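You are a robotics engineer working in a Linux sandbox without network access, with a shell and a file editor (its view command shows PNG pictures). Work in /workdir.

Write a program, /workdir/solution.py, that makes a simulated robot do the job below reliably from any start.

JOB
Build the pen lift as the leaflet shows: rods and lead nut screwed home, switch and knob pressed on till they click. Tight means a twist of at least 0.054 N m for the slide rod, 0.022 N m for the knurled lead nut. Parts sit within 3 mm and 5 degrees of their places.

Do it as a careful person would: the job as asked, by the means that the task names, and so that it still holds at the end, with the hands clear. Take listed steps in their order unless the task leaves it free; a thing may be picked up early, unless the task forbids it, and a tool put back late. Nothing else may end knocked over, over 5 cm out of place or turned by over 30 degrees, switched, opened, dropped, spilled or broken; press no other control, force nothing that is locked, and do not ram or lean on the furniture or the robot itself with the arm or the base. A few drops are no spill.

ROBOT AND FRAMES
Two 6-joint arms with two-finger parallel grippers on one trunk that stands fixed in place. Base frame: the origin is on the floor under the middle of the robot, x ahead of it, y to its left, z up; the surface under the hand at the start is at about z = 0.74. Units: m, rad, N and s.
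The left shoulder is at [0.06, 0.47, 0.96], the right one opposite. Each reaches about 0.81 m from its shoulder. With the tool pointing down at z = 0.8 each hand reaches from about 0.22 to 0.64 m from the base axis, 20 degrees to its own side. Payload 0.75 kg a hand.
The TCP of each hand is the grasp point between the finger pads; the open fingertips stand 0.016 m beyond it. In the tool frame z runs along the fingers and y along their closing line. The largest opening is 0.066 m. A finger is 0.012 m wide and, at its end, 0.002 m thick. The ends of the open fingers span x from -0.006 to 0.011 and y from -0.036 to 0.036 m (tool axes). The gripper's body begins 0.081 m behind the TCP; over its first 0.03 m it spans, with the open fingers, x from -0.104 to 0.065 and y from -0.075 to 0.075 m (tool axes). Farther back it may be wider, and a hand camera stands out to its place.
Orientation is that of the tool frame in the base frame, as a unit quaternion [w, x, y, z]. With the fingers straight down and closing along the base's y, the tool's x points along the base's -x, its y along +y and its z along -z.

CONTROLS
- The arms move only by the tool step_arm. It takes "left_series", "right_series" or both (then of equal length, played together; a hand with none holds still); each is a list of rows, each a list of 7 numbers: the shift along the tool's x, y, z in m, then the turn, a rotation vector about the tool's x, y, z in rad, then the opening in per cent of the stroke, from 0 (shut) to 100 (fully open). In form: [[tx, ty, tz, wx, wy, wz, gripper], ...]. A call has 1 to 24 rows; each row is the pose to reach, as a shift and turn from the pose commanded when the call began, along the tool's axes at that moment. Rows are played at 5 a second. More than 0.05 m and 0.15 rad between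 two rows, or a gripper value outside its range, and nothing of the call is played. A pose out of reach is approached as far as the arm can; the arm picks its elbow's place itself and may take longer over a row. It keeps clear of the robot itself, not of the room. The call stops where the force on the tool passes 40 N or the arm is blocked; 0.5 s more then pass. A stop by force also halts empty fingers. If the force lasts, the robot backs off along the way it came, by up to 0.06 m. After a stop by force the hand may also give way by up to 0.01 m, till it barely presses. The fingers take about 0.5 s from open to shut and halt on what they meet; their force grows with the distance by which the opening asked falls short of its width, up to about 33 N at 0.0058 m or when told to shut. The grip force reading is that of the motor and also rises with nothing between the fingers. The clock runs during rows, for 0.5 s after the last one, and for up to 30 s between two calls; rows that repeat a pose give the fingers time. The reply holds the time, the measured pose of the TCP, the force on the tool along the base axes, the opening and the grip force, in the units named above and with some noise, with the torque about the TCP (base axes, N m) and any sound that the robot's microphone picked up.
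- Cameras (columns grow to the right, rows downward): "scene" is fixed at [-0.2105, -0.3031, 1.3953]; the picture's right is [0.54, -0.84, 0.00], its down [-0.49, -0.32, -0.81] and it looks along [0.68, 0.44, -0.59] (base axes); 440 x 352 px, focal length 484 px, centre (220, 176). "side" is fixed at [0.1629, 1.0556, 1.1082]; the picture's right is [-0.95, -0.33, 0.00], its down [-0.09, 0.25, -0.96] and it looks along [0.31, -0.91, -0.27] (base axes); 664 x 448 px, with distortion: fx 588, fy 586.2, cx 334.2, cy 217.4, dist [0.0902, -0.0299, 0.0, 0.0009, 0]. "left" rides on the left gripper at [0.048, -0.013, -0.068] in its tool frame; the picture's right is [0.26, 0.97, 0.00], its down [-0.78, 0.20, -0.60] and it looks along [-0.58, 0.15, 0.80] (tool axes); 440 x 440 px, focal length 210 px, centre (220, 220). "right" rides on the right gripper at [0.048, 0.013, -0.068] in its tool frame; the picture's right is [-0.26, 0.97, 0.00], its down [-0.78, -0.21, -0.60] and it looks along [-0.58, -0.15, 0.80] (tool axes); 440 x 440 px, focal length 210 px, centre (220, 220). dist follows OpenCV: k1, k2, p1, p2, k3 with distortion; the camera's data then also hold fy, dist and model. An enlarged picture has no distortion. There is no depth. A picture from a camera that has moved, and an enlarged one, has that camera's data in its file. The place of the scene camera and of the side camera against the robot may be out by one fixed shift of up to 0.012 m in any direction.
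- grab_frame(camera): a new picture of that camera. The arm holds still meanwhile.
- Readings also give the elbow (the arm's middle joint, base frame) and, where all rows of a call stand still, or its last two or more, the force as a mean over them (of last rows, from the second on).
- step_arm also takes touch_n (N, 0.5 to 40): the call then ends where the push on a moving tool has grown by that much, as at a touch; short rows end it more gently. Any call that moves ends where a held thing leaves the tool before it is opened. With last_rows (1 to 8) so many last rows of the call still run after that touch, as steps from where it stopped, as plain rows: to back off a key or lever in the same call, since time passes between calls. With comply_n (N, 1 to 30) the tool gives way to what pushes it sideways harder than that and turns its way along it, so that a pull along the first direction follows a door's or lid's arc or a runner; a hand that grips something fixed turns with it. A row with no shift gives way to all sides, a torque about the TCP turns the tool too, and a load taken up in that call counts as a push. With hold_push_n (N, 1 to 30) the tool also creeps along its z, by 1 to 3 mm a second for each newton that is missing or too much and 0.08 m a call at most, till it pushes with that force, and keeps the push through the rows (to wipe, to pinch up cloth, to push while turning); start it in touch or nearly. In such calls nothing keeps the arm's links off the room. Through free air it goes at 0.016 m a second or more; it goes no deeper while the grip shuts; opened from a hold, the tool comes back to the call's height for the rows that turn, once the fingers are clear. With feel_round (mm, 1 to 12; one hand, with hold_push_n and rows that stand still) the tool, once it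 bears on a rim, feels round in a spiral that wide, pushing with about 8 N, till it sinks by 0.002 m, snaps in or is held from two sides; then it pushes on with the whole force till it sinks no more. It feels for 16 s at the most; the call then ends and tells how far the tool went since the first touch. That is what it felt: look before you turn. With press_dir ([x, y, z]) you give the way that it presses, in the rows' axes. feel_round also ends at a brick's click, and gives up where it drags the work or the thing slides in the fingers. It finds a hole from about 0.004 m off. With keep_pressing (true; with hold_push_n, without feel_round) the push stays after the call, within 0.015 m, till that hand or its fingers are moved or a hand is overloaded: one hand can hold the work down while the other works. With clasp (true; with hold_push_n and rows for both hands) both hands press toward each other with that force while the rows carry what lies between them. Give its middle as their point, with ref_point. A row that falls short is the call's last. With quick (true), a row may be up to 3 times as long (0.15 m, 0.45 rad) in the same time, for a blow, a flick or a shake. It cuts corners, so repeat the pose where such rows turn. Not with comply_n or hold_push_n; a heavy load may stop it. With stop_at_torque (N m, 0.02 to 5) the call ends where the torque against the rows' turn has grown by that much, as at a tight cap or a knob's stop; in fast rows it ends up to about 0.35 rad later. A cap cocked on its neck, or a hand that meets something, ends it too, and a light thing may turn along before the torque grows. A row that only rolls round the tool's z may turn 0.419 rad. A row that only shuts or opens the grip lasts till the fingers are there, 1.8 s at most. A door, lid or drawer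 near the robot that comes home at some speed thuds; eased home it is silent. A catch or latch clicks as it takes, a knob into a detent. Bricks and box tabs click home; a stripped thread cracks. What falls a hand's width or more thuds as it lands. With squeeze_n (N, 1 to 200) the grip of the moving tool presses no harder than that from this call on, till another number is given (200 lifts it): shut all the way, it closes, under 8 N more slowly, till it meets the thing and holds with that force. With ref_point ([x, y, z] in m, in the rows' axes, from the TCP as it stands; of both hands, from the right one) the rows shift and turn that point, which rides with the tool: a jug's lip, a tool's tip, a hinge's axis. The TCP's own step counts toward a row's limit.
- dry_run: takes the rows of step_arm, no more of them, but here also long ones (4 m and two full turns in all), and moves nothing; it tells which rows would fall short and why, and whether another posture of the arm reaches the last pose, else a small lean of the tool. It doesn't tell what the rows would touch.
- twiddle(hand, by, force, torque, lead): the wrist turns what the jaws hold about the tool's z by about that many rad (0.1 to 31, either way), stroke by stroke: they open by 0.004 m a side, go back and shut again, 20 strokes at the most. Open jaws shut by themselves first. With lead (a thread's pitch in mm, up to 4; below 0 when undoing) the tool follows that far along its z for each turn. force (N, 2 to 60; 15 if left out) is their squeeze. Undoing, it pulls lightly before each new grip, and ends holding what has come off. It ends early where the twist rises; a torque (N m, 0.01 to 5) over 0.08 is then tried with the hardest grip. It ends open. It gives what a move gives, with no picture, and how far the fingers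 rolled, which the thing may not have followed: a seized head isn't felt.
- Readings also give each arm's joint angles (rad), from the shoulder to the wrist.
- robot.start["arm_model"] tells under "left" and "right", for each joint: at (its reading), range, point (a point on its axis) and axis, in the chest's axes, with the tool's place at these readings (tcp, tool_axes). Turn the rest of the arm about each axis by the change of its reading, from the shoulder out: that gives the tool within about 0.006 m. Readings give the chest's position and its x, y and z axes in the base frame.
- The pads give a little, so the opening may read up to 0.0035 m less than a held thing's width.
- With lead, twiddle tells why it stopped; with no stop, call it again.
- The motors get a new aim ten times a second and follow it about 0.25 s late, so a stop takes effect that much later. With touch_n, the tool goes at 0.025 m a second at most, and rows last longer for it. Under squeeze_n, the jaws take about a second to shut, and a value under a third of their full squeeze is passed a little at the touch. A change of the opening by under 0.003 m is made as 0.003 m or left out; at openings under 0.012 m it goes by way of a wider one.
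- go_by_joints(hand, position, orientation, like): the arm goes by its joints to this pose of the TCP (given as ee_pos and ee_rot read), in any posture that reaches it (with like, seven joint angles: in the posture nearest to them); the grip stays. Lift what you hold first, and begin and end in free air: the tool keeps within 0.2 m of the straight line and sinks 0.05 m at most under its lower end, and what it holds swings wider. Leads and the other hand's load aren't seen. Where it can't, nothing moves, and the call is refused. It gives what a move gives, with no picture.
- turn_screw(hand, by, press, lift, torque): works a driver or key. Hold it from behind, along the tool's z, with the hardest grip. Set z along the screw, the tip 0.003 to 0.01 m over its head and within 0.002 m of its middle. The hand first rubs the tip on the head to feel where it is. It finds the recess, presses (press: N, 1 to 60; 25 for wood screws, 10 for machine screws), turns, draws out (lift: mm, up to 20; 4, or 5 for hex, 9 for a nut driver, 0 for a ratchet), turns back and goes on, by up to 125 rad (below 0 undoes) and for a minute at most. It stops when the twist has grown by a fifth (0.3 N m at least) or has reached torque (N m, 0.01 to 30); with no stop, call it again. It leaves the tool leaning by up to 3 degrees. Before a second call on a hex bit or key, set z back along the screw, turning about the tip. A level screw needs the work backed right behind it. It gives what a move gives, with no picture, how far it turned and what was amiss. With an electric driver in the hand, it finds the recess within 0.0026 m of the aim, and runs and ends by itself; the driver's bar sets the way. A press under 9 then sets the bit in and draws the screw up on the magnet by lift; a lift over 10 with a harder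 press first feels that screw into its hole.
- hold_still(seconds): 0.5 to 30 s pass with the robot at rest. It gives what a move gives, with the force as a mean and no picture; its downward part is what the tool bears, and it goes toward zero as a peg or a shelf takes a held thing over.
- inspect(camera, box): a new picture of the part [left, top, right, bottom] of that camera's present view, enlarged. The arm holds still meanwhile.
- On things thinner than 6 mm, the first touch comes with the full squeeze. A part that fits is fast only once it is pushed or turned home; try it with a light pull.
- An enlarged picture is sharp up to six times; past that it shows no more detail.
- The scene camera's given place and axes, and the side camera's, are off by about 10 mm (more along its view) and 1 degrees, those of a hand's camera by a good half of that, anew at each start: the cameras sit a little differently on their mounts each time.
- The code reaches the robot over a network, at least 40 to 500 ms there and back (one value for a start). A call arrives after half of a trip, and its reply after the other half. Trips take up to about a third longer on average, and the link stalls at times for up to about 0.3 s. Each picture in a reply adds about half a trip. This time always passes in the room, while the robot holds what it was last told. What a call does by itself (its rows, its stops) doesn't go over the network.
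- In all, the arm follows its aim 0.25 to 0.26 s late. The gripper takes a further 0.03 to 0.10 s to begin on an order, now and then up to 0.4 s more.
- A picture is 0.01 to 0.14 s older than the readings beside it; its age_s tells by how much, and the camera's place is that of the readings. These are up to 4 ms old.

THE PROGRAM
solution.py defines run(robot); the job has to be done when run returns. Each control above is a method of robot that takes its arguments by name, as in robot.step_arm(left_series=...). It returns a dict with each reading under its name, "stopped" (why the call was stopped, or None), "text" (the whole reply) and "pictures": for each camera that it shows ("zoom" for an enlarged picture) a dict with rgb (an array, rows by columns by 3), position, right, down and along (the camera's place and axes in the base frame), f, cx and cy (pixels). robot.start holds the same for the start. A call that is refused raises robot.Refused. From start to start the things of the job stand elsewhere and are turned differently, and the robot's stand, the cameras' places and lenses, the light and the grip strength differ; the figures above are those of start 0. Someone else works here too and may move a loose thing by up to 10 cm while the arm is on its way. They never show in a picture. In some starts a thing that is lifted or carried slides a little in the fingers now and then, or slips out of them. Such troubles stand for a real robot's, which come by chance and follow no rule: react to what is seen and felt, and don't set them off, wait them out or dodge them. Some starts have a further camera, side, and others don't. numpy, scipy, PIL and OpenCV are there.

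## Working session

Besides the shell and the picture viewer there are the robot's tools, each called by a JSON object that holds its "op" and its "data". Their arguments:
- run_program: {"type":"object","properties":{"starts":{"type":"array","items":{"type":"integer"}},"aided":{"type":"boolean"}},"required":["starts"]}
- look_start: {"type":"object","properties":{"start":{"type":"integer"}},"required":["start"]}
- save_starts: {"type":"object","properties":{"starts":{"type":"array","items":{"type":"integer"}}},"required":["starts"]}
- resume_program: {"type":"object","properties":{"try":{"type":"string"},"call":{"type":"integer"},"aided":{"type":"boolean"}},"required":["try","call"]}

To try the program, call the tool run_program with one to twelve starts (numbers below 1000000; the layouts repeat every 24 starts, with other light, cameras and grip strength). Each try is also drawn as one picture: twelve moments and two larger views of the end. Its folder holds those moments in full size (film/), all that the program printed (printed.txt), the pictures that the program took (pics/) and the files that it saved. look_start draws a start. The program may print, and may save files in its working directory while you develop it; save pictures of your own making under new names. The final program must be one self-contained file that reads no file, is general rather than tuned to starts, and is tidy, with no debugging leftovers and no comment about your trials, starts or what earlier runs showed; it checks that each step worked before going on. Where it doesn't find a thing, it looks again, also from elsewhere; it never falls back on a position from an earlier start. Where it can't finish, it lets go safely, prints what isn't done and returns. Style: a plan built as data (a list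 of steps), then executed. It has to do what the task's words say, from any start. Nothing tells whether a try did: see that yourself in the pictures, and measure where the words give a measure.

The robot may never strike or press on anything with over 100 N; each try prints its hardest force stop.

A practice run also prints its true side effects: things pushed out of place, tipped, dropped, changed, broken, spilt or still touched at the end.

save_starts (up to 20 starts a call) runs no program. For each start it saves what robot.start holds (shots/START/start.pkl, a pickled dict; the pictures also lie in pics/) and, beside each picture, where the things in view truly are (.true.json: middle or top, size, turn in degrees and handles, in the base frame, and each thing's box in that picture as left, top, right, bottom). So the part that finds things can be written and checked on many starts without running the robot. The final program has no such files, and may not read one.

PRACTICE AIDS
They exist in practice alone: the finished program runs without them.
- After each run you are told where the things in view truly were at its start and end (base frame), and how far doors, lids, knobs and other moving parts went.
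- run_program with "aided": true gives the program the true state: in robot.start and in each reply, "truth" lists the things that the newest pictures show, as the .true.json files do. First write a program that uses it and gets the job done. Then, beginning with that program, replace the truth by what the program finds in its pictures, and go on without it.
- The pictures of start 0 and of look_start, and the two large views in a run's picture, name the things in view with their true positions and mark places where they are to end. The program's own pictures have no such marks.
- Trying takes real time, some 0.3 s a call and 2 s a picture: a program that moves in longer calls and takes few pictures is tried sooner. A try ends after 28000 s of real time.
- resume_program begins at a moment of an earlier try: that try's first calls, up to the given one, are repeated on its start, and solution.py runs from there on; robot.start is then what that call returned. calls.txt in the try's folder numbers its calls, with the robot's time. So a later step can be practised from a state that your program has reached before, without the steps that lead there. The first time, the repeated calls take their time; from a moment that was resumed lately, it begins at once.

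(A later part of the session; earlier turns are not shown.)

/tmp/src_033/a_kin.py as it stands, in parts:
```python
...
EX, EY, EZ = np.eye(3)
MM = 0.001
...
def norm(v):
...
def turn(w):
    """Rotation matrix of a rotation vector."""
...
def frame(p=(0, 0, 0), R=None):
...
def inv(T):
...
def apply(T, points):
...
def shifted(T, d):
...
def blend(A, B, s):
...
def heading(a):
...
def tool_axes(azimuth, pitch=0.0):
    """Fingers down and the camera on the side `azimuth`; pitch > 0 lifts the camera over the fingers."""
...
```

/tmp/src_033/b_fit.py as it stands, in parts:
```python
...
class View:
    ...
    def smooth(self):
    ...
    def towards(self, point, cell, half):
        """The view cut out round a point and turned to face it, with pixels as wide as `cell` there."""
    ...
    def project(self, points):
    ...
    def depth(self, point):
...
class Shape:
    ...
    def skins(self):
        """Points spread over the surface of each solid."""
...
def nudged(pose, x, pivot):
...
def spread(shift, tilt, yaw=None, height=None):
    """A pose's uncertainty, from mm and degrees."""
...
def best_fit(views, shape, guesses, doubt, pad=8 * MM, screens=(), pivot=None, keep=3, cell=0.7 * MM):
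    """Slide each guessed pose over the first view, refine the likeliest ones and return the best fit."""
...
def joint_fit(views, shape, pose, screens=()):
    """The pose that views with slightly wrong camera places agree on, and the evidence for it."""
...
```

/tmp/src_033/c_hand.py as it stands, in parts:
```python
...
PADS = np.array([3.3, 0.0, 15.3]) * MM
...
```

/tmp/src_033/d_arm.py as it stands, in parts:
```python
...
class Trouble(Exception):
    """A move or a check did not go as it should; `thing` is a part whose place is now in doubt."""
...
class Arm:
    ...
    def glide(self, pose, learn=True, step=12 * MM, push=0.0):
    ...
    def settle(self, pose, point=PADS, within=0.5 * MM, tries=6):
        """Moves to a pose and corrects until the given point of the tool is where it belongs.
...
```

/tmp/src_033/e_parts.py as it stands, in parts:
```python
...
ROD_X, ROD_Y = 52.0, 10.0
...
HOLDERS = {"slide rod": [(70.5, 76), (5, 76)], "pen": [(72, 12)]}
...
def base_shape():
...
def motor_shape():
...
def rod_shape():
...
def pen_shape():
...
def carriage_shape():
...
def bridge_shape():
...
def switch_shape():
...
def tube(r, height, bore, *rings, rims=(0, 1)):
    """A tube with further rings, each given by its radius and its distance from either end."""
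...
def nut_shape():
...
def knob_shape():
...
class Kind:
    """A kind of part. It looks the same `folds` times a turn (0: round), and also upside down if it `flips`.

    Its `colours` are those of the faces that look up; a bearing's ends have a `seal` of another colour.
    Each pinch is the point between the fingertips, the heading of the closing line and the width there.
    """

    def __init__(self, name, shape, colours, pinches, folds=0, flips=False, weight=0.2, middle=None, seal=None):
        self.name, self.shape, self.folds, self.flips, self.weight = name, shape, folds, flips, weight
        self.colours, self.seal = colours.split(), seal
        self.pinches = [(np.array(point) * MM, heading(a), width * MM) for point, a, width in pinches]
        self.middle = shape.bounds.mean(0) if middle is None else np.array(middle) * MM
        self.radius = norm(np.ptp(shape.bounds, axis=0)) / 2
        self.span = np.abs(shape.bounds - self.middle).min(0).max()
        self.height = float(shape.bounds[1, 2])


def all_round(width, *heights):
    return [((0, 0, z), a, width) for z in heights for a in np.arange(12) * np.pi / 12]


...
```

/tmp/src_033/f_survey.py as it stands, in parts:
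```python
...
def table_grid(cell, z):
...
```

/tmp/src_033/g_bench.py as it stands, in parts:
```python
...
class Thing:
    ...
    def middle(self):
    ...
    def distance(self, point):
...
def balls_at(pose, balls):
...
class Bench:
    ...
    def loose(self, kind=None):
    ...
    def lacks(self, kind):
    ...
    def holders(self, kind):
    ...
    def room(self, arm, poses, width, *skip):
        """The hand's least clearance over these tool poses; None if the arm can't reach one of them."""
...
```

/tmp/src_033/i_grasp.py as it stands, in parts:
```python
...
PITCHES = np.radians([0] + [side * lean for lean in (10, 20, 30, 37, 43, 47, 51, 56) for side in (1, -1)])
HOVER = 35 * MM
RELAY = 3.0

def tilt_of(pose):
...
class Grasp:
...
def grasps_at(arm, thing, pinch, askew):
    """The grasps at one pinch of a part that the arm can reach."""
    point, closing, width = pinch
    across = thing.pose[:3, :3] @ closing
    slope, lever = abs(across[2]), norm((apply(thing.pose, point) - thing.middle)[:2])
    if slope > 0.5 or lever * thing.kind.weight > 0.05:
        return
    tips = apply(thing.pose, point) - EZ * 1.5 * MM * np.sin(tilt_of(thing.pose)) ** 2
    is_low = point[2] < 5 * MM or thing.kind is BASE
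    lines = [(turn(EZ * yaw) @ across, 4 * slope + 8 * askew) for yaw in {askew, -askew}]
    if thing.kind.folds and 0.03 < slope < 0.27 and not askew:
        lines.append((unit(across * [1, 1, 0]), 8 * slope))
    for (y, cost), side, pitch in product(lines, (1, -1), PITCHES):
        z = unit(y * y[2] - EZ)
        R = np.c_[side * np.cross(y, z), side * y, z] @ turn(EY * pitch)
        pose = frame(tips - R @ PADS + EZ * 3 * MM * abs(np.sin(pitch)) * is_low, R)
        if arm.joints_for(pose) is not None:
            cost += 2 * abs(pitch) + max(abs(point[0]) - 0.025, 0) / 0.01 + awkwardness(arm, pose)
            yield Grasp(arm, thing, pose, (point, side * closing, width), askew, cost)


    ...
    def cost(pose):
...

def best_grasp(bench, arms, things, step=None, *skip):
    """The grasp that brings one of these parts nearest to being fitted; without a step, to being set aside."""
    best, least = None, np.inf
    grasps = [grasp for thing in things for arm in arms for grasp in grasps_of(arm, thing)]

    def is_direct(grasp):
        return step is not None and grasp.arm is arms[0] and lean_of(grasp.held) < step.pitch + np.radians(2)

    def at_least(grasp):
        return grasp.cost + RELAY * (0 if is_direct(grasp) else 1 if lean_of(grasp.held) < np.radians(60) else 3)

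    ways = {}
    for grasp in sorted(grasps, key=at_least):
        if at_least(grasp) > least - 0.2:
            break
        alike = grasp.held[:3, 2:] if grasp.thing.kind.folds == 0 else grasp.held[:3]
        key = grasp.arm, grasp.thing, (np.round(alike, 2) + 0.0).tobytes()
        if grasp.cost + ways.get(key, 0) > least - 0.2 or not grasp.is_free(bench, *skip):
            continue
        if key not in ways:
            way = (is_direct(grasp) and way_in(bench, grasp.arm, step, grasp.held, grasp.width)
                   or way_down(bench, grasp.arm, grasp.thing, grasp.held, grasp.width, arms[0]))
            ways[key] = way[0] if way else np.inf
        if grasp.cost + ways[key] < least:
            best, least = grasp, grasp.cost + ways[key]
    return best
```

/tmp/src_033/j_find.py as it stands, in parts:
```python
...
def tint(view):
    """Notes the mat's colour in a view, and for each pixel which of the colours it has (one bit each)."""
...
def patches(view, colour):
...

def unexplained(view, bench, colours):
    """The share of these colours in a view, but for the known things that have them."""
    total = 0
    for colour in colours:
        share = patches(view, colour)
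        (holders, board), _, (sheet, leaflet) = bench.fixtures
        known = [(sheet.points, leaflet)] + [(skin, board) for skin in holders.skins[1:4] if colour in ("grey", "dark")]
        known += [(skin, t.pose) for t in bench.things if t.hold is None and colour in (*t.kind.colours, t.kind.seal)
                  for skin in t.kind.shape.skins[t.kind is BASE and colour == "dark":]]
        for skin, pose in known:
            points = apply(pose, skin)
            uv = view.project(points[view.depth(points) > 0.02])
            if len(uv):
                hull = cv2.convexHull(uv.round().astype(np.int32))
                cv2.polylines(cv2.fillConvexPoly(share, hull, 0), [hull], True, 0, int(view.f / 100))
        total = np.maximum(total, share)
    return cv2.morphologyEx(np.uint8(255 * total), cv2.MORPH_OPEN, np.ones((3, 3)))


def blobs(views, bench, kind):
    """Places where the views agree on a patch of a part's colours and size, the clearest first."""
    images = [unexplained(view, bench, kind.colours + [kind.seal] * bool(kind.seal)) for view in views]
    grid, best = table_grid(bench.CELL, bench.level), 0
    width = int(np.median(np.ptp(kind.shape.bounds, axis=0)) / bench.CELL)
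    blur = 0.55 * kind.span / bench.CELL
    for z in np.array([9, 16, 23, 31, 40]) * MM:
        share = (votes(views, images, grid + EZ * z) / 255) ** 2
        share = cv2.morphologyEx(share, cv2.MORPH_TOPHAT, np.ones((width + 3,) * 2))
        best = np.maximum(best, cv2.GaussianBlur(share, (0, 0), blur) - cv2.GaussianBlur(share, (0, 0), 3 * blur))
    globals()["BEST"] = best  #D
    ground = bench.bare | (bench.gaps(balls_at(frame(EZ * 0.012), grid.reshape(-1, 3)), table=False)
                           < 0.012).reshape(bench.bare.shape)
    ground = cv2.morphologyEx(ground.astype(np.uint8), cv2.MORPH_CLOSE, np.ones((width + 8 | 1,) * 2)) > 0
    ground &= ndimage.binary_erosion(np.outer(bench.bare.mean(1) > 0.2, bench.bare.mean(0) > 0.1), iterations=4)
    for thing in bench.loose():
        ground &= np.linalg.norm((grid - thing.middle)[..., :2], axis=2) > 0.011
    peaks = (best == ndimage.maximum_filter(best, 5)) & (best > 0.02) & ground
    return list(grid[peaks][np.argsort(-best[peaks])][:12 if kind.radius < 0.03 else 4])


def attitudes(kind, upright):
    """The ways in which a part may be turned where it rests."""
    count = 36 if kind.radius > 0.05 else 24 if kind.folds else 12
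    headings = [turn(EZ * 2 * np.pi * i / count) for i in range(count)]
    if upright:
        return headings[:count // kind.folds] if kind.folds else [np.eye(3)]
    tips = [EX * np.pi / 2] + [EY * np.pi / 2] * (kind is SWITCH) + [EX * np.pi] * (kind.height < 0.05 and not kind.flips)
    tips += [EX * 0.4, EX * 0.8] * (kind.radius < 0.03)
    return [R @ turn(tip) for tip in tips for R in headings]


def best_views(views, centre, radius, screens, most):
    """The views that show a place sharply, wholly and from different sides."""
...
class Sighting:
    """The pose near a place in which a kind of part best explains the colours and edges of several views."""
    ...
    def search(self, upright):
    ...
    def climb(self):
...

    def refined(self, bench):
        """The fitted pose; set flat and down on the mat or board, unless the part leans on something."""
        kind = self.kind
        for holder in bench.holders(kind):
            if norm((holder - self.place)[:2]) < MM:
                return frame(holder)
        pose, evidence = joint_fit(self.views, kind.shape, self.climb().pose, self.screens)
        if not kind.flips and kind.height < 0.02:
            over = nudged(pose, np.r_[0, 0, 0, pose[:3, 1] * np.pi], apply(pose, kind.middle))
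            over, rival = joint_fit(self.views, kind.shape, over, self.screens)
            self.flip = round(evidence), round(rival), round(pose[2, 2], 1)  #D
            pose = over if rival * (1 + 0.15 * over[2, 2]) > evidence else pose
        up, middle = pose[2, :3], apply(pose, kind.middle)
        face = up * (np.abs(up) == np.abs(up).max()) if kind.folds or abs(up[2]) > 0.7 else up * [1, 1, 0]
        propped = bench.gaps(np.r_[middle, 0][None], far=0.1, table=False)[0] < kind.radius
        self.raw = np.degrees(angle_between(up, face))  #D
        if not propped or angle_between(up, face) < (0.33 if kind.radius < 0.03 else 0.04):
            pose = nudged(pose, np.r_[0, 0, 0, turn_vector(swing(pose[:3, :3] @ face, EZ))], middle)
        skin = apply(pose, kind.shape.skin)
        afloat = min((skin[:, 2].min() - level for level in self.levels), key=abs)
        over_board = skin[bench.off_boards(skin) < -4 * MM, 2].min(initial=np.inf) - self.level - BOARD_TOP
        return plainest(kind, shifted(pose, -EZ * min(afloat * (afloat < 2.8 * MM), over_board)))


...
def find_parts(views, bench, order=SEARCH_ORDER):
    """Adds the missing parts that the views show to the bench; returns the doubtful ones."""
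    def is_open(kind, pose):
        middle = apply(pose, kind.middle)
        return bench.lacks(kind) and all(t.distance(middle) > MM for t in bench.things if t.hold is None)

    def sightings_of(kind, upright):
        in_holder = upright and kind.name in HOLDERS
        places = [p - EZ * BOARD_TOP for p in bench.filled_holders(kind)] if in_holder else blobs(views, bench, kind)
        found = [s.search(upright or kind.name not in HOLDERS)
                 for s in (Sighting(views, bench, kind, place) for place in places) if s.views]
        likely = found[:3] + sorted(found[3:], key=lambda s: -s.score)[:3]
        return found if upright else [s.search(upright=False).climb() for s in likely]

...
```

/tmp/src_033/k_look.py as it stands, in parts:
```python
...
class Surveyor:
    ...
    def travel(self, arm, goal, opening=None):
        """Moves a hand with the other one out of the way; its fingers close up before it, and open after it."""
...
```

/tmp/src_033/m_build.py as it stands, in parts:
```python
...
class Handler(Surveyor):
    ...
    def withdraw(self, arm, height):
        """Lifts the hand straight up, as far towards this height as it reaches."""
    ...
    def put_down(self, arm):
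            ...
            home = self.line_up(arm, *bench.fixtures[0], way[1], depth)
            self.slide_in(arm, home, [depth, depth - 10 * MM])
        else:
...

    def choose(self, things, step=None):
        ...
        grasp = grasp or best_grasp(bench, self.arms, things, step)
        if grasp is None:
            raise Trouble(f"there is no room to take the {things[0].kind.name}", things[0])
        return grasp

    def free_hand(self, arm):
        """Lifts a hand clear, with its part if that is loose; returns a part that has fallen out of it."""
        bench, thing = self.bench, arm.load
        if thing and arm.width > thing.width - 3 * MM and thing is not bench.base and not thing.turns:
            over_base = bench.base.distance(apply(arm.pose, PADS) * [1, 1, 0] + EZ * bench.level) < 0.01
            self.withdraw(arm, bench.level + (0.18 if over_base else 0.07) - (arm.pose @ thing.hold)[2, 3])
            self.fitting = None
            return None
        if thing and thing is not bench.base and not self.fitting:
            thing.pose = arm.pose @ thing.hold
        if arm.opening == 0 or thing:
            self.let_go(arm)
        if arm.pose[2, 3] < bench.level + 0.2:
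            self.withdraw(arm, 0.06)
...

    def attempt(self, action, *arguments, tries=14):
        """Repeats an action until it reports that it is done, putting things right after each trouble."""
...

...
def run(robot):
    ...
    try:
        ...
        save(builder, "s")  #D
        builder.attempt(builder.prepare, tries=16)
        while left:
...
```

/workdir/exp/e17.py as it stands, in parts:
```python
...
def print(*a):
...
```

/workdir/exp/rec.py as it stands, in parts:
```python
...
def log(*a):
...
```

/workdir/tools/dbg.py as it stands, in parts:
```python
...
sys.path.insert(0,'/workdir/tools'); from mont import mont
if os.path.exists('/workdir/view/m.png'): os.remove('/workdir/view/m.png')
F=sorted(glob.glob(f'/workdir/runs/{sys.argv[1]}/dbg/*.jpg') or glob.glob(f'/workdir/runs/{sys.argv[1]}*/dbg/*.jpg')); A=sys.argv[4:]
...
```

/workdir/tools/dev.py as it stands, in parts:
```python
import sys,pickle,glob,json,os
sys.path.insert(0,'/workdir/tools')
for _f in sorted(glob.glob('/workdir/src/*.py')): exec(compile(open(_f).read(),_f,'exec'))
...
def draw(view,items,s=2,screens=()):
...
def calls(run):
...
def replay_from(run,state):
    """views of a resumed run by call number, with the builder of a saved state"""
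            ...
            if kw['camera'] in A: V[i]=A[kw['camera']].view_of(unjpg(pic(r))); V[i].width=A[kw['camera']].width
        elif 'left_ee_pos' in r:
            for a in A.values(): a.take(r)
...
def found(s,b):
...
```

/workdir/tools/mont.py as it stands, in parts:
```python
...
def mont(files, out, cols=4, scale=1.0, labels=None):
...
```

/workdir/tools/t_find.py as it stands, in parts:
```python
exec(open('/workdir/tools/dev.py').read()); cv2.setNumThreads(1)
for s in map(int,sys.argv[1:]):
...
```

```bash
cd /workdir && cat > /tmp/ed1.py <<'E'
import sys; sys.path.insert(0,'/workdir/tools'); from ed import sub
sub('e_parts.py',
"    Each pinch is the point between the fingertips, the heading of the closing line and the width there.\n",
"    Each pinch is the point between the fingertips, the heading of the closing line, the width there and a cost.\n",
"[(np.array(point) * MM, heading(a), width * MM) for point, a, width in pinches]",
"[(np.array(point) * MM, heading(a), width * MM, cost) for point, a, width, cost in pinches]",
("def all_round(",None),
'''def all_round(width, z, cost=0):
    return [((0, 0, z), a, width, cost) for a in np.arange(12) * np.pi / 12]


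def crosswise(point, x_width, y_width):
    return [(point, 0, x_width, 0), (point, np.pi / 2, y_width, 0)]


def along_bar(width, z, places):
    return [((x, 0, z), np.pi / 2, width, max(abs(x) - 25, 0) / 10) for x in places]


BASE = Kind("base", base_shape(), "grey dark", crosswise((0, ROD_Y, 16), 51.2, 51.2), folds=1, weight=2.0)
MOTOR = Kind("motor", motor_shape(), "grey dark", all_round(8, 82) + crosswise((0, 0, 22), 42, 42), folds=1,
             weight=2.0, middle=(0, 0, 19))
ROD = Kind("slide rod", rod_shape(), "grey dark", all_round(10, 94) + all_round(10, 68, 3) + all_round(10, 35, 4))
SLEEVE = Kind("stop sleeve", tube(9, 34, 5.3, (5.9, 0)), "grey", all_round(18, 20), flips=True)
CARRIAGE = Kind("carriage", carriage_shape(), "orange", along_bar(30, 6, (-22, 22)), folds=1, middle=(0, -7, 8))
BUSH = Kind("linear bearing", tube(9.5, 29, 0, (9.2, 0), (7.95, 0), (9.5, 3.8), rims=()), "grey",
            all_round(19, 18), flips=True, seal="dark")
NUT = Kind("lead nut", nut_shape(), "brass", all_round(21.8, 6))
SWITCH = Kind("switch", switch_shape(), "blue red", crosswise((0, 0, 7), 12, 19.8)[::-1], folds=2)
BUMPER = Kind("bumper", tube(11, 10, 5.3, (6.5, 0), (5.3, 1.2)), "dark", all_round(22, 4), flips=True)
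BRIDGE = Kind("bridge", bridge_shape(), "orange", along_bar(27.8, 4, (0, -15, 15, -35, 35)), folds=2)
BEARING = Kind("red bearing", tube(9.5, 8, 3.2, (8.03, 0), (5.32, 0), (3.85, 0)), "grey", all_round(19, 3),
               flips=True, seal="red")
KNOB = Kind("knob", knob_shape(), "dark", all_round(27.5, 5))
PEN = Kind("pen", pen_shape(), "green", all_round(11, 90) + all_round(11, 77, 3) + all_round(11, 35, 4))
WEIGHT = Kind("weight", tube(12.5, 15, 5.8, (6.5, 0)), "orange", all_round(25, 5), flips=True)
''')
sub('i_grasp.py',
"    point, closing, width = pinch\n    across","    point, closing, width, extra = pinch\n    across",
"cost += 2 * abs(pitch) + max(abs(point[0]) - 0.025, 0) / 0.01 + awkwardness","cost += extra + 2 * abs(pitch) + awkwardness",
"def best_grasp(",'''def way_out(bench, arms, thing):
    """An arm, and two tool poses between which its shut fingertips drag a part out of a tight spot. Or None."""
    top = next(p for p in thing.middle + np.outer(np.arange(200) * MM, EZ) if thing.distance(p) > 0)
    skin = balls_at(shifted(thing.pose, EZ * 3 * MM), thing.kind.shape.skin)
    column = np.c_[top + np.outer([0.01, 0.05, 0.09, 0.13], EZ), np.zeros(4)]

    def gaps(balls, azimuth, length):
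        return bench.gaps(balls_at(frame(heading(azimuth) * length), balls), thing, far=0.1, table=False)

    needed = min(gaps(skin, 0, 0).min() - MM, 0)
    for azimuth in sorted(np.arange(16) * np.pi / 8, key=lambda a: -gaps(column, a, DRAG).mean())[:10]:
        if min(gaps(skin, azimuth, DRAG * s).min() for s in (0.25, 0.5, 1)) < needed:
            continue
        for lean, side, roll, arm in product((0, 0.35, 0.7, 0.95), (0, -0.5, 0.5), range(8), arms):
            R = turn(heading(azimuth + side + np.pi / 2) * lean) @ tool_axes(azimuth + side + roll * np.pi / 4)
            start = frame(top - R @ PADS, R)
            end = shifted(start, heading(azimuth) * DRAG)
            way = [shifted(blend(start, end, s), EZ * z) for s in (0, 0.5, 1) for z in (0, 7 * MM)]
            if (bench.room(arm, way + [shifted(end, EZ * HOVER)], 0, thing) or 0) > 3 * MM:
                return arm, start, end
    return None


def best_grasp(''',
"HOVER = 35 * MM\n","HOVER, DRAG = 35 * MM, 35 * MM\n")
sub('j_find.py',
("def unexplained(","def blobs("),
'''def paint_over(image, view, points, value=0):
    """Fills the picture's outline of some points with a value, and a margin along that outline with zeros."""
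    uv = view.project(points[view.depth(points) > 0.02])
    if len(uv):
        hull = cv2.convexHull(uv.round().astype(np.int32))
        cv2.polylines(cv2.fillConvexPoly(image, hull, value), [hull], True, 0, int(view.f / 100))
    return image


def unexplained(view, bench, colours):
    """The share of these colours in a view, but for the known things that have them.

    Grey counts on the base's grey plate only where it is not plain.
    """
    total, light = 0, view.smooth[..., 1]
    for colour in colours:
        share = patches(view, colour)
        for base in [thing for thing in bench.things if thing.kind is BASE and colour == "grey"]:
            top = apply(base.pose, np.array([[x, y, 14] for x in (-79, 79) for y in (-49, 49)]) * MM)
            varied = cv2.morphologyEx(light, cv2.MORPH_GRADIENT, np.ones((int(view.f / 50) | 1,) * 2)) > 0.3 * light
            on_plate = paint_over(0 * share, view, top, 1) * varied * share
            share = paint_over(share, view, apply(base.pose, BASE.shape.skins[0])) + on_plate
        (holders, board), _, (sheet, leaflet) = bench.fixtures
        known = [(sheet.points, leaflet)] + [(skin, board) for skin in holders.skins[1:4] if colour in ("grey", "dark")]
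        known += [(skin, t.pose) for t in bench.things if t.hold is None and colour in (*t.kind.colours, t.kind.seal)
                  for skin in t.kind.shape.skins[t.kind is BASE:]]
        for skin, pose in known:
            paint_over(share, view, apply(pose, skin))
        total = np.maximum(total, share)
    return cv2.morphologyEx(np.uint8(255 * total), cv2.MORPH_OPEN, np.ones((3, 3)))


''',
"peaks = (best == ndimage.maximum_filter(best, 5)) &","peaks = (best == ndimage.maximum_filter(best, 5 if kind.radius < 0.03 else 11)) &",
"[:12 if kind.radius < 0.03 else 4])","[:12 if kind.radius < 0.03 else 6])",
"    tips += [EX * 0.4, EX * 0.8] * (kind.radius < 0.03)\n",
"    tips += [EX * 0.4, EX * 0.8] * (kind.radius < 0.03) + [EX * 1.25, EX * 1.9] * (kind.name in HOLDERS)\n",
"        likely = found[:3] + sorted(found[3:], key=lambda s: -s.score)[:3]\n",
"        likely = found[:3] + sorted(found[3:], key=lambda s: -s.score)[:3]\n")
sub('m_build.py',
"[depth, depth - 10 * MM])","[depth, depth - 7 * MM, depth - 11 * MM])",
'''        if grasp is None:
            raise Trouble(f"there is no room to take the {things[0].kind.name}", things[0])
        return grasp
''','''        if grasp is None:
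            self.drag_out(things[0])
            raise Trouble(f"there was no room to take the {things[0].kind.name}", things[0])
        return grasp

    def drag_out(self, thing):
        way = way_out(self.bench, self.arms, thing)
        log("drag out", thing.kind.name, way and (way[0].hand, way[1][:3, 2], (way[2] - way[1])[:3, 3] / MM))  #D
        if way:
            arm, start, end = way
            self.travel(arm, shifted(end, EZ * HOVER), 0)
            arm.glide(shifted(end, EZ * 7 * MM))
            arm.settle(shifted(start, EZ * 7 * MM), within=1.5 * MM, tries=2)
            arm.glide(start, False, 2 * MM, push=2.5)
            arm.glide(end, False, 4 * MM, push=2.5)
            self.withdraw(arm, HOVER)
''',
"def attempt(self, action, *arguments, tries=14):","def attempt(self, action, *arguments, tries=24):",
"builder.attempt(builder.prepare, tries=16)","builder.attempt(builder.prepare)")
E
python3 /tmp/ed1.py; cat > /tmp/m.py <<'E'
exec(open('/workdir/tools/dev.py').read())
B,V=replay_from('033_start111','033_start111/state_16'); b=B.bench
t=b.loose(WEIGHT)[0]; t.pose=pickle.load(open('/tmp/w.pkl','rb')); t0=time.time(); w=way_out(b,B.arms,t); print(w[0].hand,(inv(b.base.pose)@w[1])[:3],(inv(b.base.pose)@w[2])[:3,3]/MM,time.time()-t0)
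B,V=replay_from('033_start119','033_start119/state_0'); b=B.bench
for lo,hi in ((138,152),(153,209)):
    b.things=[t for t in b.things if t.kind is not MOTOR]
    W=[tint(v) for i,v in V.items() if lo<=i<=hi]; t0=time.time()
    D=find_parts(W,b); print([(t.middle,t.score) for t in b.loose(MOTOR)],[t.middle for t in D],time.time()-t0)
B,V=replay_from('033_start112','033_start112/state_1'); b=B.bench
L=calls('033_start112'); at=np.array(L[180][3]['left_ee_pos'] if 'left_ee_pos' in L[180][3] else L[181][3]['left_ee_pos'])
t=min(b.loose(ROD),key=lambda t:norm(t.middle-at)); b.emptied.append(t.pose[:3,3]); keep=[x for x in b.things if x is not t]; ims=[]
for lo,hi in ((190,212),(213,269)):
    b.things=list(keep)
    W=[tint(v) for i,v in V.items() if lo<=i<=hi]
    P=blobs(W,b,ROD); ims.append(cv2.resize(np.uint8(np.clip(BEST*8000,0,255))[::-1,::-1],None,fx=2,fy=2)); print('max',BEST.max())
    for p in P+[np.array([0.459+x,0.057+y,b.level]) for x,y in ((0,0),(0,-.03),(0,.03))]:
        s=Sighting(W,b,ROD,p)
        if s.views:
            s.search(False).climb(); print(p,len(s.views),'%.2f'%s.score,apply(s.pose,ROD.middle)/MM,s.pose[:3,2])
    g=table_grid(b.CELL,b.level); near=np.linalg.norm(g[...,:2]-[.459,.057],axis=2)<.05; print('near',BEST[near].max(),g[near][BEST[near].argmax()])
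U=[cv2.resize(unexplained(v,b,['grey','dark']),(292,292)) for v in best_views(W,np.array([.459,.057,.77]),.06,[],4)]
U+=[U[0]*0]*(4-len(U))
cv2.imwrite('/workdir/view/m.png',np.vstack([np.hstack(ims),np.hstack(U)]))
E
python3 /tmp/m.py
```

```text
left [[-0.57 -0.18  0.8  -0.04]
 [-0.1   0.98  0.14 -0.03]
 [-0.81 -0.   -0.58  0.04]] [-65.88 -52.41  41.08] 0.44490599632263184
[] [] 3.7367753982543945
[] [array([0.43, 0.38, 0.77]), array([0.72, 0.07, 0.76])] 10.496143817901611
max 0.07644706
[0.46 0.08 0.74] 3 0.76 [462.44  90.87 777.89] [0.12 0.93 0.35]
[0.46 0.06 0.74] 3 0.62 [471.21  53.34 749.84] [-0.99  0.13  0.08]
[0.46 0.03 0.74] 3 0.53 [469.99  42.87 762.57] [-0.91  0.25 -0.34]
[0.46 0.09 0.74] 4 0.83 [461.44  97.99 758.67] [0.09 1.   0.  ]
near 0.051848702 [0.46 0.08 0.74]
max 0.1069067
[0.61 0.78 0.74] 2 0.50 [606.22 790.87 755.76] [ 0.94 -0.29  0.19]
[0.46 0.08 0.74] 4 0.79 [461.22  95.87 759.71] [ 0.11  0.99 -0.04]
[0.46 0.06 0.74] 3 0.63 [469.99  50.89 744.71] [-0.99  0.13  0.02]
[0.46 0.03 0.74] 3 0.55 [469.99  42.87 761.45] [-0.91  0.25 -0.32]
[0.46 0.09 0.74] 4 0.83 [461.44  97.99 758.67] [0.09 1.   0.  ]
near 0.043350503 [0.46 0.08 0.74]
```

View /workdir/view/m.png

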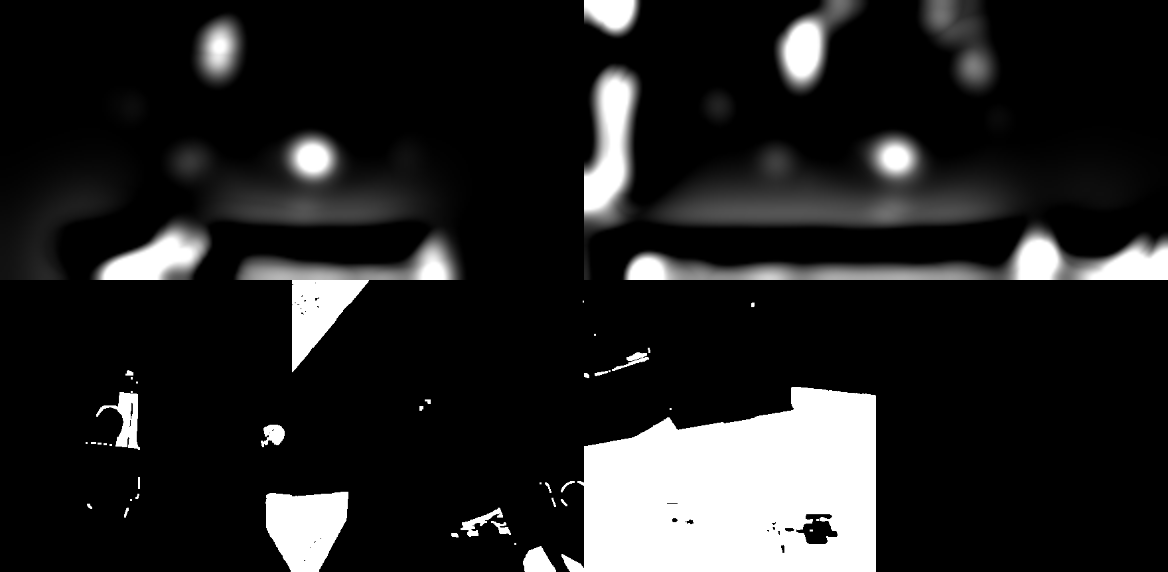

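```bash
cd /workdir && cat > /tmp/m.py <<'E'
exec(open('/workdir/tools/dev.py').read())
B,V=replay_from('033_start119','033_start119/state_0'); b=B.bench
b.things=[t for t in b.things if t.kind is not MOTOR]
W=[tint(v) for i,v in V.items() if 153<=i<=209]; P=blobs(W,b,MOTOR); g=table_grid(b.CELL,b.level)
print([(p[:2],round(float(BEST[np.linalg.norm(g-p,axis=2)<.001][0]),2)) for p in P])
near=np.linalg.norm(g[...,:2]-[.52,.415],axis=2)<.03; print('near',BEST[near].max(),g[near][BEST[near].argmax()])
bare=cv2.cvtColor(cv2.resize(np.uint8(b.bare*200+near*55)[::-1,::-1],(880,440)),8)
B,V=replay_from('033_start112','033_start112/state_1'); b=B.bench
L=calls('033_start112'); at=np.array(L[180][3]['left_ee_pos'] if 'left_ee_pos' in L[180][3] else L[181][3]['left_ee_pos'])
t=min(b.loose(ROD),key=lambda t:norm(t.middle-at)); b.emptied.append(t.pose[:3,3]); keep=[x for x in b.things if x is not t]; ims=[]
b.things=list(keep)
W=[tint(v) for i,v in V.items() if 190<=i<=212]; s1=Sighting(W,b,ROD,blobs(W,b,ROD)[0]).search(False).climb()
W=[tint(v) for i,v in V.items() if 213<=i<=269]; s2=Sighting(W,b,ROD,np.array([0.459,0.087,b.level])).search(False).climb()
for v in s2.views:
    c=v.towards(np.array([.46,.09,.77]),0.4*MM,220); ims.append(draw(c,[(ROD.shape,s1.pose),(ROD.shape,s2.pose)],1)[:440,:440]); print(v.pose[:3,3])
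cv2.imwrite('/workdir/view/m.png',cv2.resize(np.vstack([np.hstack(ims[:3]),np.hstack([ims[3],bare])]),None,fx=.85,fy=.85))
E
python3 /tmp/m.py
```

```text
[(array([0.74, 0.7 ]), 0.46), (array([0.77, 0.06]), 0.25), (array([0.73, 0.07]), 0.25), (array([0.27, 0.75]), 0.17), (array([0.41, 0.4 ]), 0.16), (array([0.26, 0.65]), 0.07)]
near 0.5133422 [0.52 0.42 0.74]
[ 0.39 -0.04  1.02]
[0.31 0.13 1.06]
[0.47 0.11 1.05]
[ 0.5  -0.15  1.03]
```

View /workdir/view/m.png

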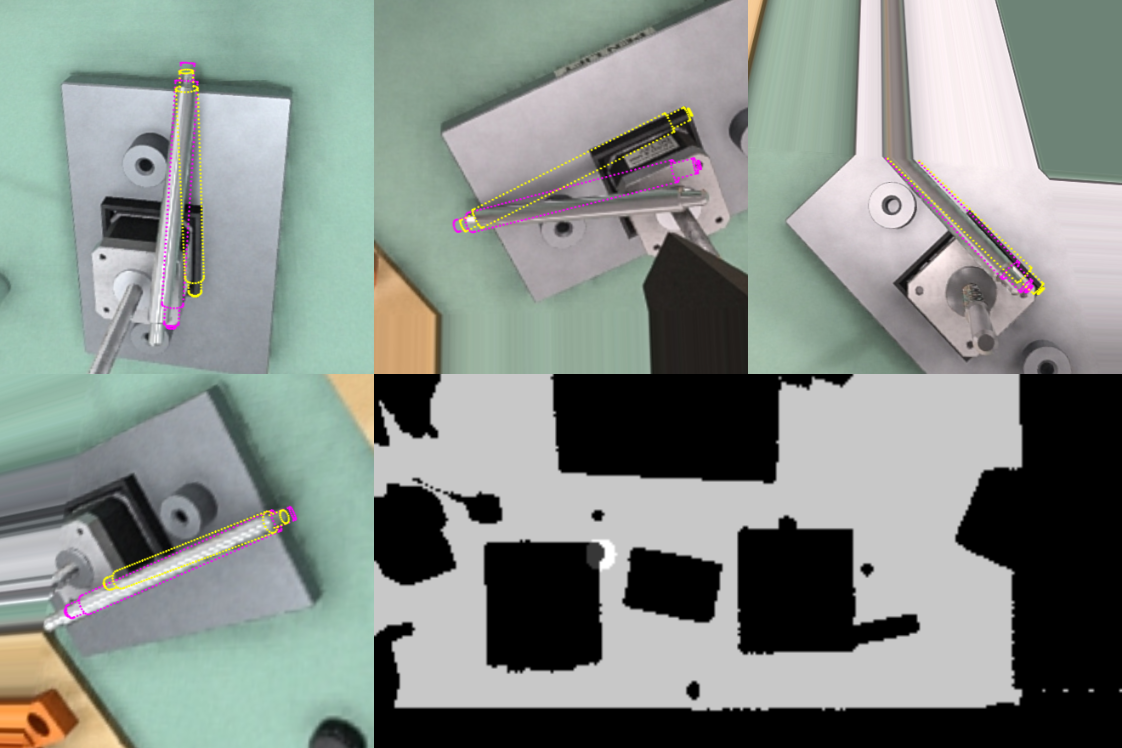

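```bash
cd /workdir && python3 - <<'E'
import sys; sys.path.insert(0,'/workdir/tools'); from ed import sub
sub('j_find.py',
" + [EX * 1.25, EX * 1.9] * (kind.name in HOLDERS)\n",
"\n    tips += [EX * (np.pi / 2 + 0.16 * i) for i in range(-5, 6) if i and kind.name in HOLDERS]\n")
E
cat > /tmp/m.py <<'E'
exec(open('/workdir/tools/dev.py').read())
B,V=replay_from('033_start119','033_start119/state_0'); b=B.bench
print([(t.kind.name,t.middle) for t in b.loose() if norm(t.middle[:2]-[.52,.42])<.06]); print(np.flatnonzero(b.bare.mean(1)<=.2),np.flatnonzero(b.bare.mean(0)<=.1))
B,V=replay_from('033_start112','033_start112/state_1'); b=B.bench
L=calls('033_start112'); at=np.array(L[180][3]['left_ee_pos'] if 'left_ee_pos' in L[180][3] else L[181][3]['left_ee_pos'])
t=min(b.loose(ROD),key=lambda t:norm(t.middle-at)); b.emptied.append(t.pose[:3,3]); keep=[x for x in b.things if x is not t]; ims=[]
b.things=list(keep); t0=time.time()
W=[tint(v) for i,v in V.items() if 190<=i<=212]; s1=Sighting(W,b,ROD,blobs(W,b,ROD)[0]).search(False).climb()
W=[tint(v) for i,v in V.items() if 213<=i<=269]; s2=Sighting(W,b,ROD,blobs(W,b,ROD)[1]).search(False).climb()
print(s1.score,s2.score,time.time()-t0); p1,p2=s1.refined(b),s2.refined(b); print(apply(p1,ROD.middle),p1[:3,2],apply(p2,ROD.middle),p2[:3,2])
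for v in s2.views:
    c=v.towards(np.array([.46,.09,.77]),0.4*MM,220); ims.append(draw(c,[(ROD.shape,p1),(ROD.shape,p2)],1)[:440,:440])
cv2.imwrite('/workdir/view/m.png',cv2.resize(np.hstack(ims),None,fx=.8,fy=.8))
E
python3 /tmp/m.py
```

```text
[('slide rod', array([0.51, 0.45, 0.81])), ('stop sleeve', array([0.53, 0.42, 0.76]))]
[ 0  1  2  3  4  5  6  7  8  9 10 11 12 13 14] [ 0  1  2  3  4  5  6  7  8  9 10 11 12 13 14 15 16 17 18 19 20 21 22 23 24 25 26 27 28 29 30 31 32 33 34 35 36 37 38]
0.7981095463037491 0.7912112474441528 10.962833642959595
[0.46 0.09 0.79] [-0.13 -0.83 -0.55] [0.46 0.09 0.78] [-0.13 -0.78 -0.61]
```

View /workdir/view/m.png

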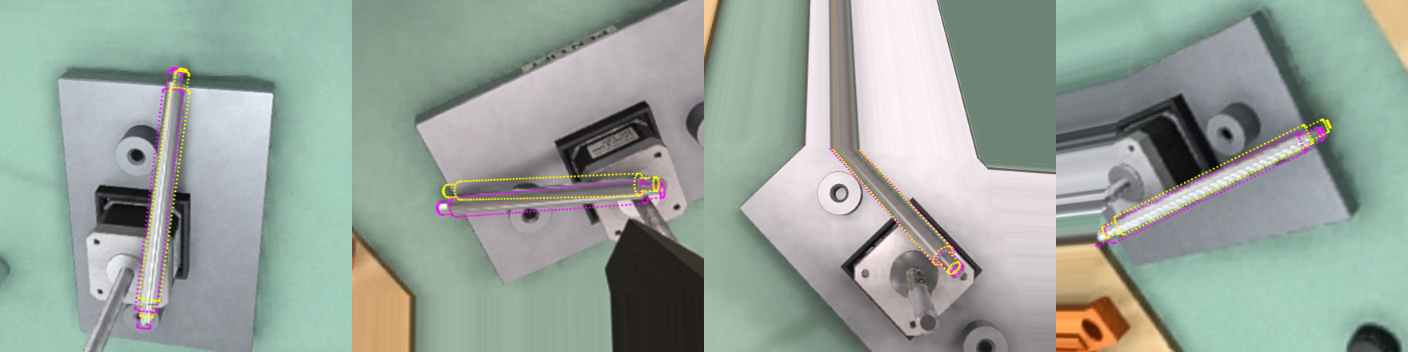

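```bash
cd /workdir && python3 - <<'E'
import sys; sys.path.insert(0,'/workdir/tools'); from ed import sub
sub('j_find.py',
"""    for thing in bench.loose():
        ground &=""","""    for thing in [t for t in bench.loose() if t.kind.radius > kind.radius / 2]:
        ground &=""",
"""        return bench.lacks(kind) and all(t.distance(middle) > MM for t in bench.things if t.hold is None)
""","""        others = [t for t in bench.things if t.hold is None and t.kind.radius > kind.radius / 2]
        return bench.lacks(kind) and all(other.distance(middle) > MM for other in others)
""",
("        pose, evidence = joint_fit(","        up, middle = pose"),
'''        pose = self.right_way_round(joint_fit(self.views, kind.shape, self.climb().pose, self.screens)[0])
''',
"    def refined(self, bench):",'''    def right_way_round(self, pose):
        """Tries a part whose two ends look much alike the other way round too."""
        kind = self.kind
        if kind is not ROD and (kind.flips or kind.height > 0.02):
            return pose
        over = nudged(pose, np.r_[0, 0, 0, pose[:3, 1] * np.pi], apply(pose, kind.middle))
        fits = [joint_fit(self.views, kind.shape, guess @ frame(EZ * z * MM), self.screens)
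                for guess in (pose, over) for z in ((-3, 0, 3) if kind is ROD else (0,))]
        self.flip = [round(f[1]) for f in fits], round(pose[2, 2], 1)  #D
        return max(fits, key=lambda fit: fit[1] * (1 + 0.075 * fit[0][2, 2] * (kind is not ROD)))[0]

    def refined(self, bench):''')
E
grep -n "found slide rod" runs/0{26,27,32}*/log.txt | cut -c1-100 | head; cat > /tmp/m.py <<'E'
exec(open('/workdir/tools/dev.py').read())
for run,st,rs in (('033_start105','state_1',[(177,204),(177,208)]),('033_start105','state_2',[(292,310),(292,314),(316,335),(337,357)]),('033_start112','state_1',[(190,212)])):
    B,V=replay_from(run,run+'/'+st); b=B.bench; b.emptied+=list(b.holders(ROD)); keep=[t for t in b.things if t not in b.loose(ROD)]
    for lo,hi in rs:
        b.things=list(keep); W=[tint(v) for i,v in V.items() if lo<=i<=hi]; t0=time.time()
        find_parts(W,b); print(run,lo,hi,[(t.middle,t.pose[:3,2],round(t.score[0],2),t.score[3][0]) for t in b.loose(ROD)],'%ds'%(time.time()-t0))
E
python3 /tmp/m.py
```

```text
runs/032_start122/log.txt:33:191 351s found slide rod 0.69;
runs/032_start122/log.txt:34:195 359s found slide rod 0.66;
033_start105 177 204 [(array([0.61, 0.2 , 0.76]), array([-0.17,  0.97, -0.19]), 0.89, [150, 143, 141, 145, 147, 150])] 19s
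033_start105 177 208 [(array([0.61, 0.2 , 0.75]), array([ 0.22, -0.97,  0.1 ]), 0.91, [123, 139, 140, 116, 135, 129])] 20s
033_start105 292 310 [(array([0.61, 0.2 , 0.75]), array([ 0.24, -0.97,  0.  ]), 0.98, [211, 210, 187, 186, 193, 185])] 18s
033_start105 292 314 [(array([0.61, 0.2 , 0.75]), array([ 0.25, -0.97,  0.  ]), 0.96, [221, 222, 229, 201, 205, 206])] 19s
033_start105 316 335 [(array([0.61, 0.2 , 0.75]), array([ 0.23, -0.97,  0.04]), 0.96, [228, 208, 186, 195, 204, 206])] 13s
033_start105 337 357 [(array([0.61, 0.2 , 0.75]), array([-0.22,  0.97, -0.06]), 0.97, [115, 138, 137, 109, 130, 201])] 13s
033_start112 190 212 [(array([0.46, 0.09, 0.79]), array([0.14, 0.84, 0.53]), 0.8, [156, 180, 172, 197, 205, 195])] 9s
```

```bash
cd /workdir && cat > /tmp/m.py <<'E'
exec(open('/workdir/tools/dev.py').read())
def fits(run):
    f=open(f'runs/{run}/fits.pkl','rb'); L=[]
    while True:
        try: L.append(pickle.load(f))
        except Exception: return L
ims=[]
for run in ['033_start105','032_start122','033_start112','033_start109','033_start111','033_start113','033_start121','033_start127','032_start116']:
    B,V=replay_from(run,run+'/state_s')
    for n,tag,vp,guess,pose,sup in fits(run):
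        if tag=='hover slide rod':
            v=V[n]; out=[]; P=[]
            for p in (pose,pose@frame(EZ*ROD.height,turn(EX*np.pi))):
                e=[]
                for z in (0,ROD.height):
                    sh=ROD.shape.near(EZ*z,16*MM)
                    f=best_fit([v],sh,[p],spread(2,0.3,0.3),4*MM,B.bench.fixtures[:1],cell=0.35*MM); e.append('%.2f/%d'%(f.support,f.count)); P.append((sh,f.pose))
                out.append(e)
            print(run,n,'tilt %d'%np.degrees(tilt_of(pose)),'%.2f'%sup,'px/mm %.1f'%(v.f*MM/v.depth(apply(pose,ROD.middle))),out[0],out[1][::-1])
            if tilt_of(pose)>.1 or len(ims)<2: ims.append(draw(v,P[:2],1))
mont(ims[:8],'/workdir/view/m.png',4,0.8,['']*8)
E
python3 /tmp/m.py
```

```text
033_start105 167 tilt 0 0.80 px/mm 6.0 ['0.00/0', '0.79/71'] ['0.00/0', '0.59/51']
033_start105 210 tilt 0 0.74 px/mm 6.1 ['0.00/0', '0.72/71'] ['0.00/0', '0.52/52']
033_start105 401 tilt 90 0.94 px/mm 4.4 ['0.00/0', '0.92/21'] ['0.00/0', '0.73/20']
033_start105 422 tilt 90 0.58 px/mm 3.2 ['0.47/36', '0.49/72'] ['0.45/41', '0.45/52']
033_start105 437 tilt 89 0.56 px/mm 2.9 ['0.58/38', '0.59/68'] ['0.50/46', '0.43/48']
033_start105 520 tilt 0 0.71 px/mm 6.0 ['0.00/0', '0.72/71'] ['0.00/0', '0.52/52']
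032_start122 167 tilt 0 0.77 px/mm 6.0 ['0.00/0', '0.75/71'] ['0.00/0', '0.57/51']
032_start122 197 tilt 0 0.80 px/mm 6.1 ['0.00/0', '0.77/71'] ['0.00/0', '0.57/52']
032_start122 287 tilt 0 0.76 px/mm 6.1 ['0.00/0', '0.75/71'] ['0.00/0', '0.57/51']
033_start112 178 tilt 0 0.79 px/mm 6.2 ['0.00/0', '0.81/71'] ['0.00/0', '0.55/52']
033_start112 276 tilt 1 0.71 px/mm 6.1 ['0.00/0', '0.76/71'] ['0.00/0', '0.54/51']
033_start109 154 tilt 0 0.76 px/mm 6.1 ['0.00/0', '0.81/71'] ['0.00/0', '0.56/52']
033_start109 235 tilt 0 0.68 px/mm 6.1 ['0.00/0', '0.77/71'] ['0.00/0', '0.54/51']
033_start111 155 tilt 0 0.80 px/mm 6.1 ['0.00/0', '0.85/71'] ['0.00/0', '0.62/52']
033_start111 236 tilt 0 0.80 px/mm 6.1 ['0.00/0', '0.84/71'] ['0.00/0', '0.59/52']
033_start113 170 tilt 0 0.76 px/mm 6.0 ['0.00/0', '0.78/71'] ['0.00/0', '0.58/52']
033_start113 258 tilt 0 0.71 px/mm 5.9 ['0.00/0', '0.76/71'] ['0.00/0', '0.53/52']
033_start121 155 tilt 0 0.83 px/mm 6.3 ['0.00/0', '0.83/71'] ['0.00/0', '0.55/52']
033_start121 241 tilt 0 0.75 px/mm 6.3 ['0.00/0', '0.80/71'] ['0.00/0', '0.53/52']
033_start127 187 tilt 1 0.74 px/mm 5.9 ['0.00/0', '0.77/71'] ['0.00/0', '0.55/52']
033_start127 283 tilt 0 0.79 px/mm 5.9 ['0.00/0', '0.83/71'] ['0.00/0', '0.61/52']
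032_start116 154 tilt 0 0.78 px/mm 6.3 ['0.00/0', '0.78/71'] ['0.00/0', '0.56/51']
032_start116 239 tilt 0 0.74 px/mm 6.4 ['0.00/0', '0.78/71'] ['0.00/0', '0.50/52']
```

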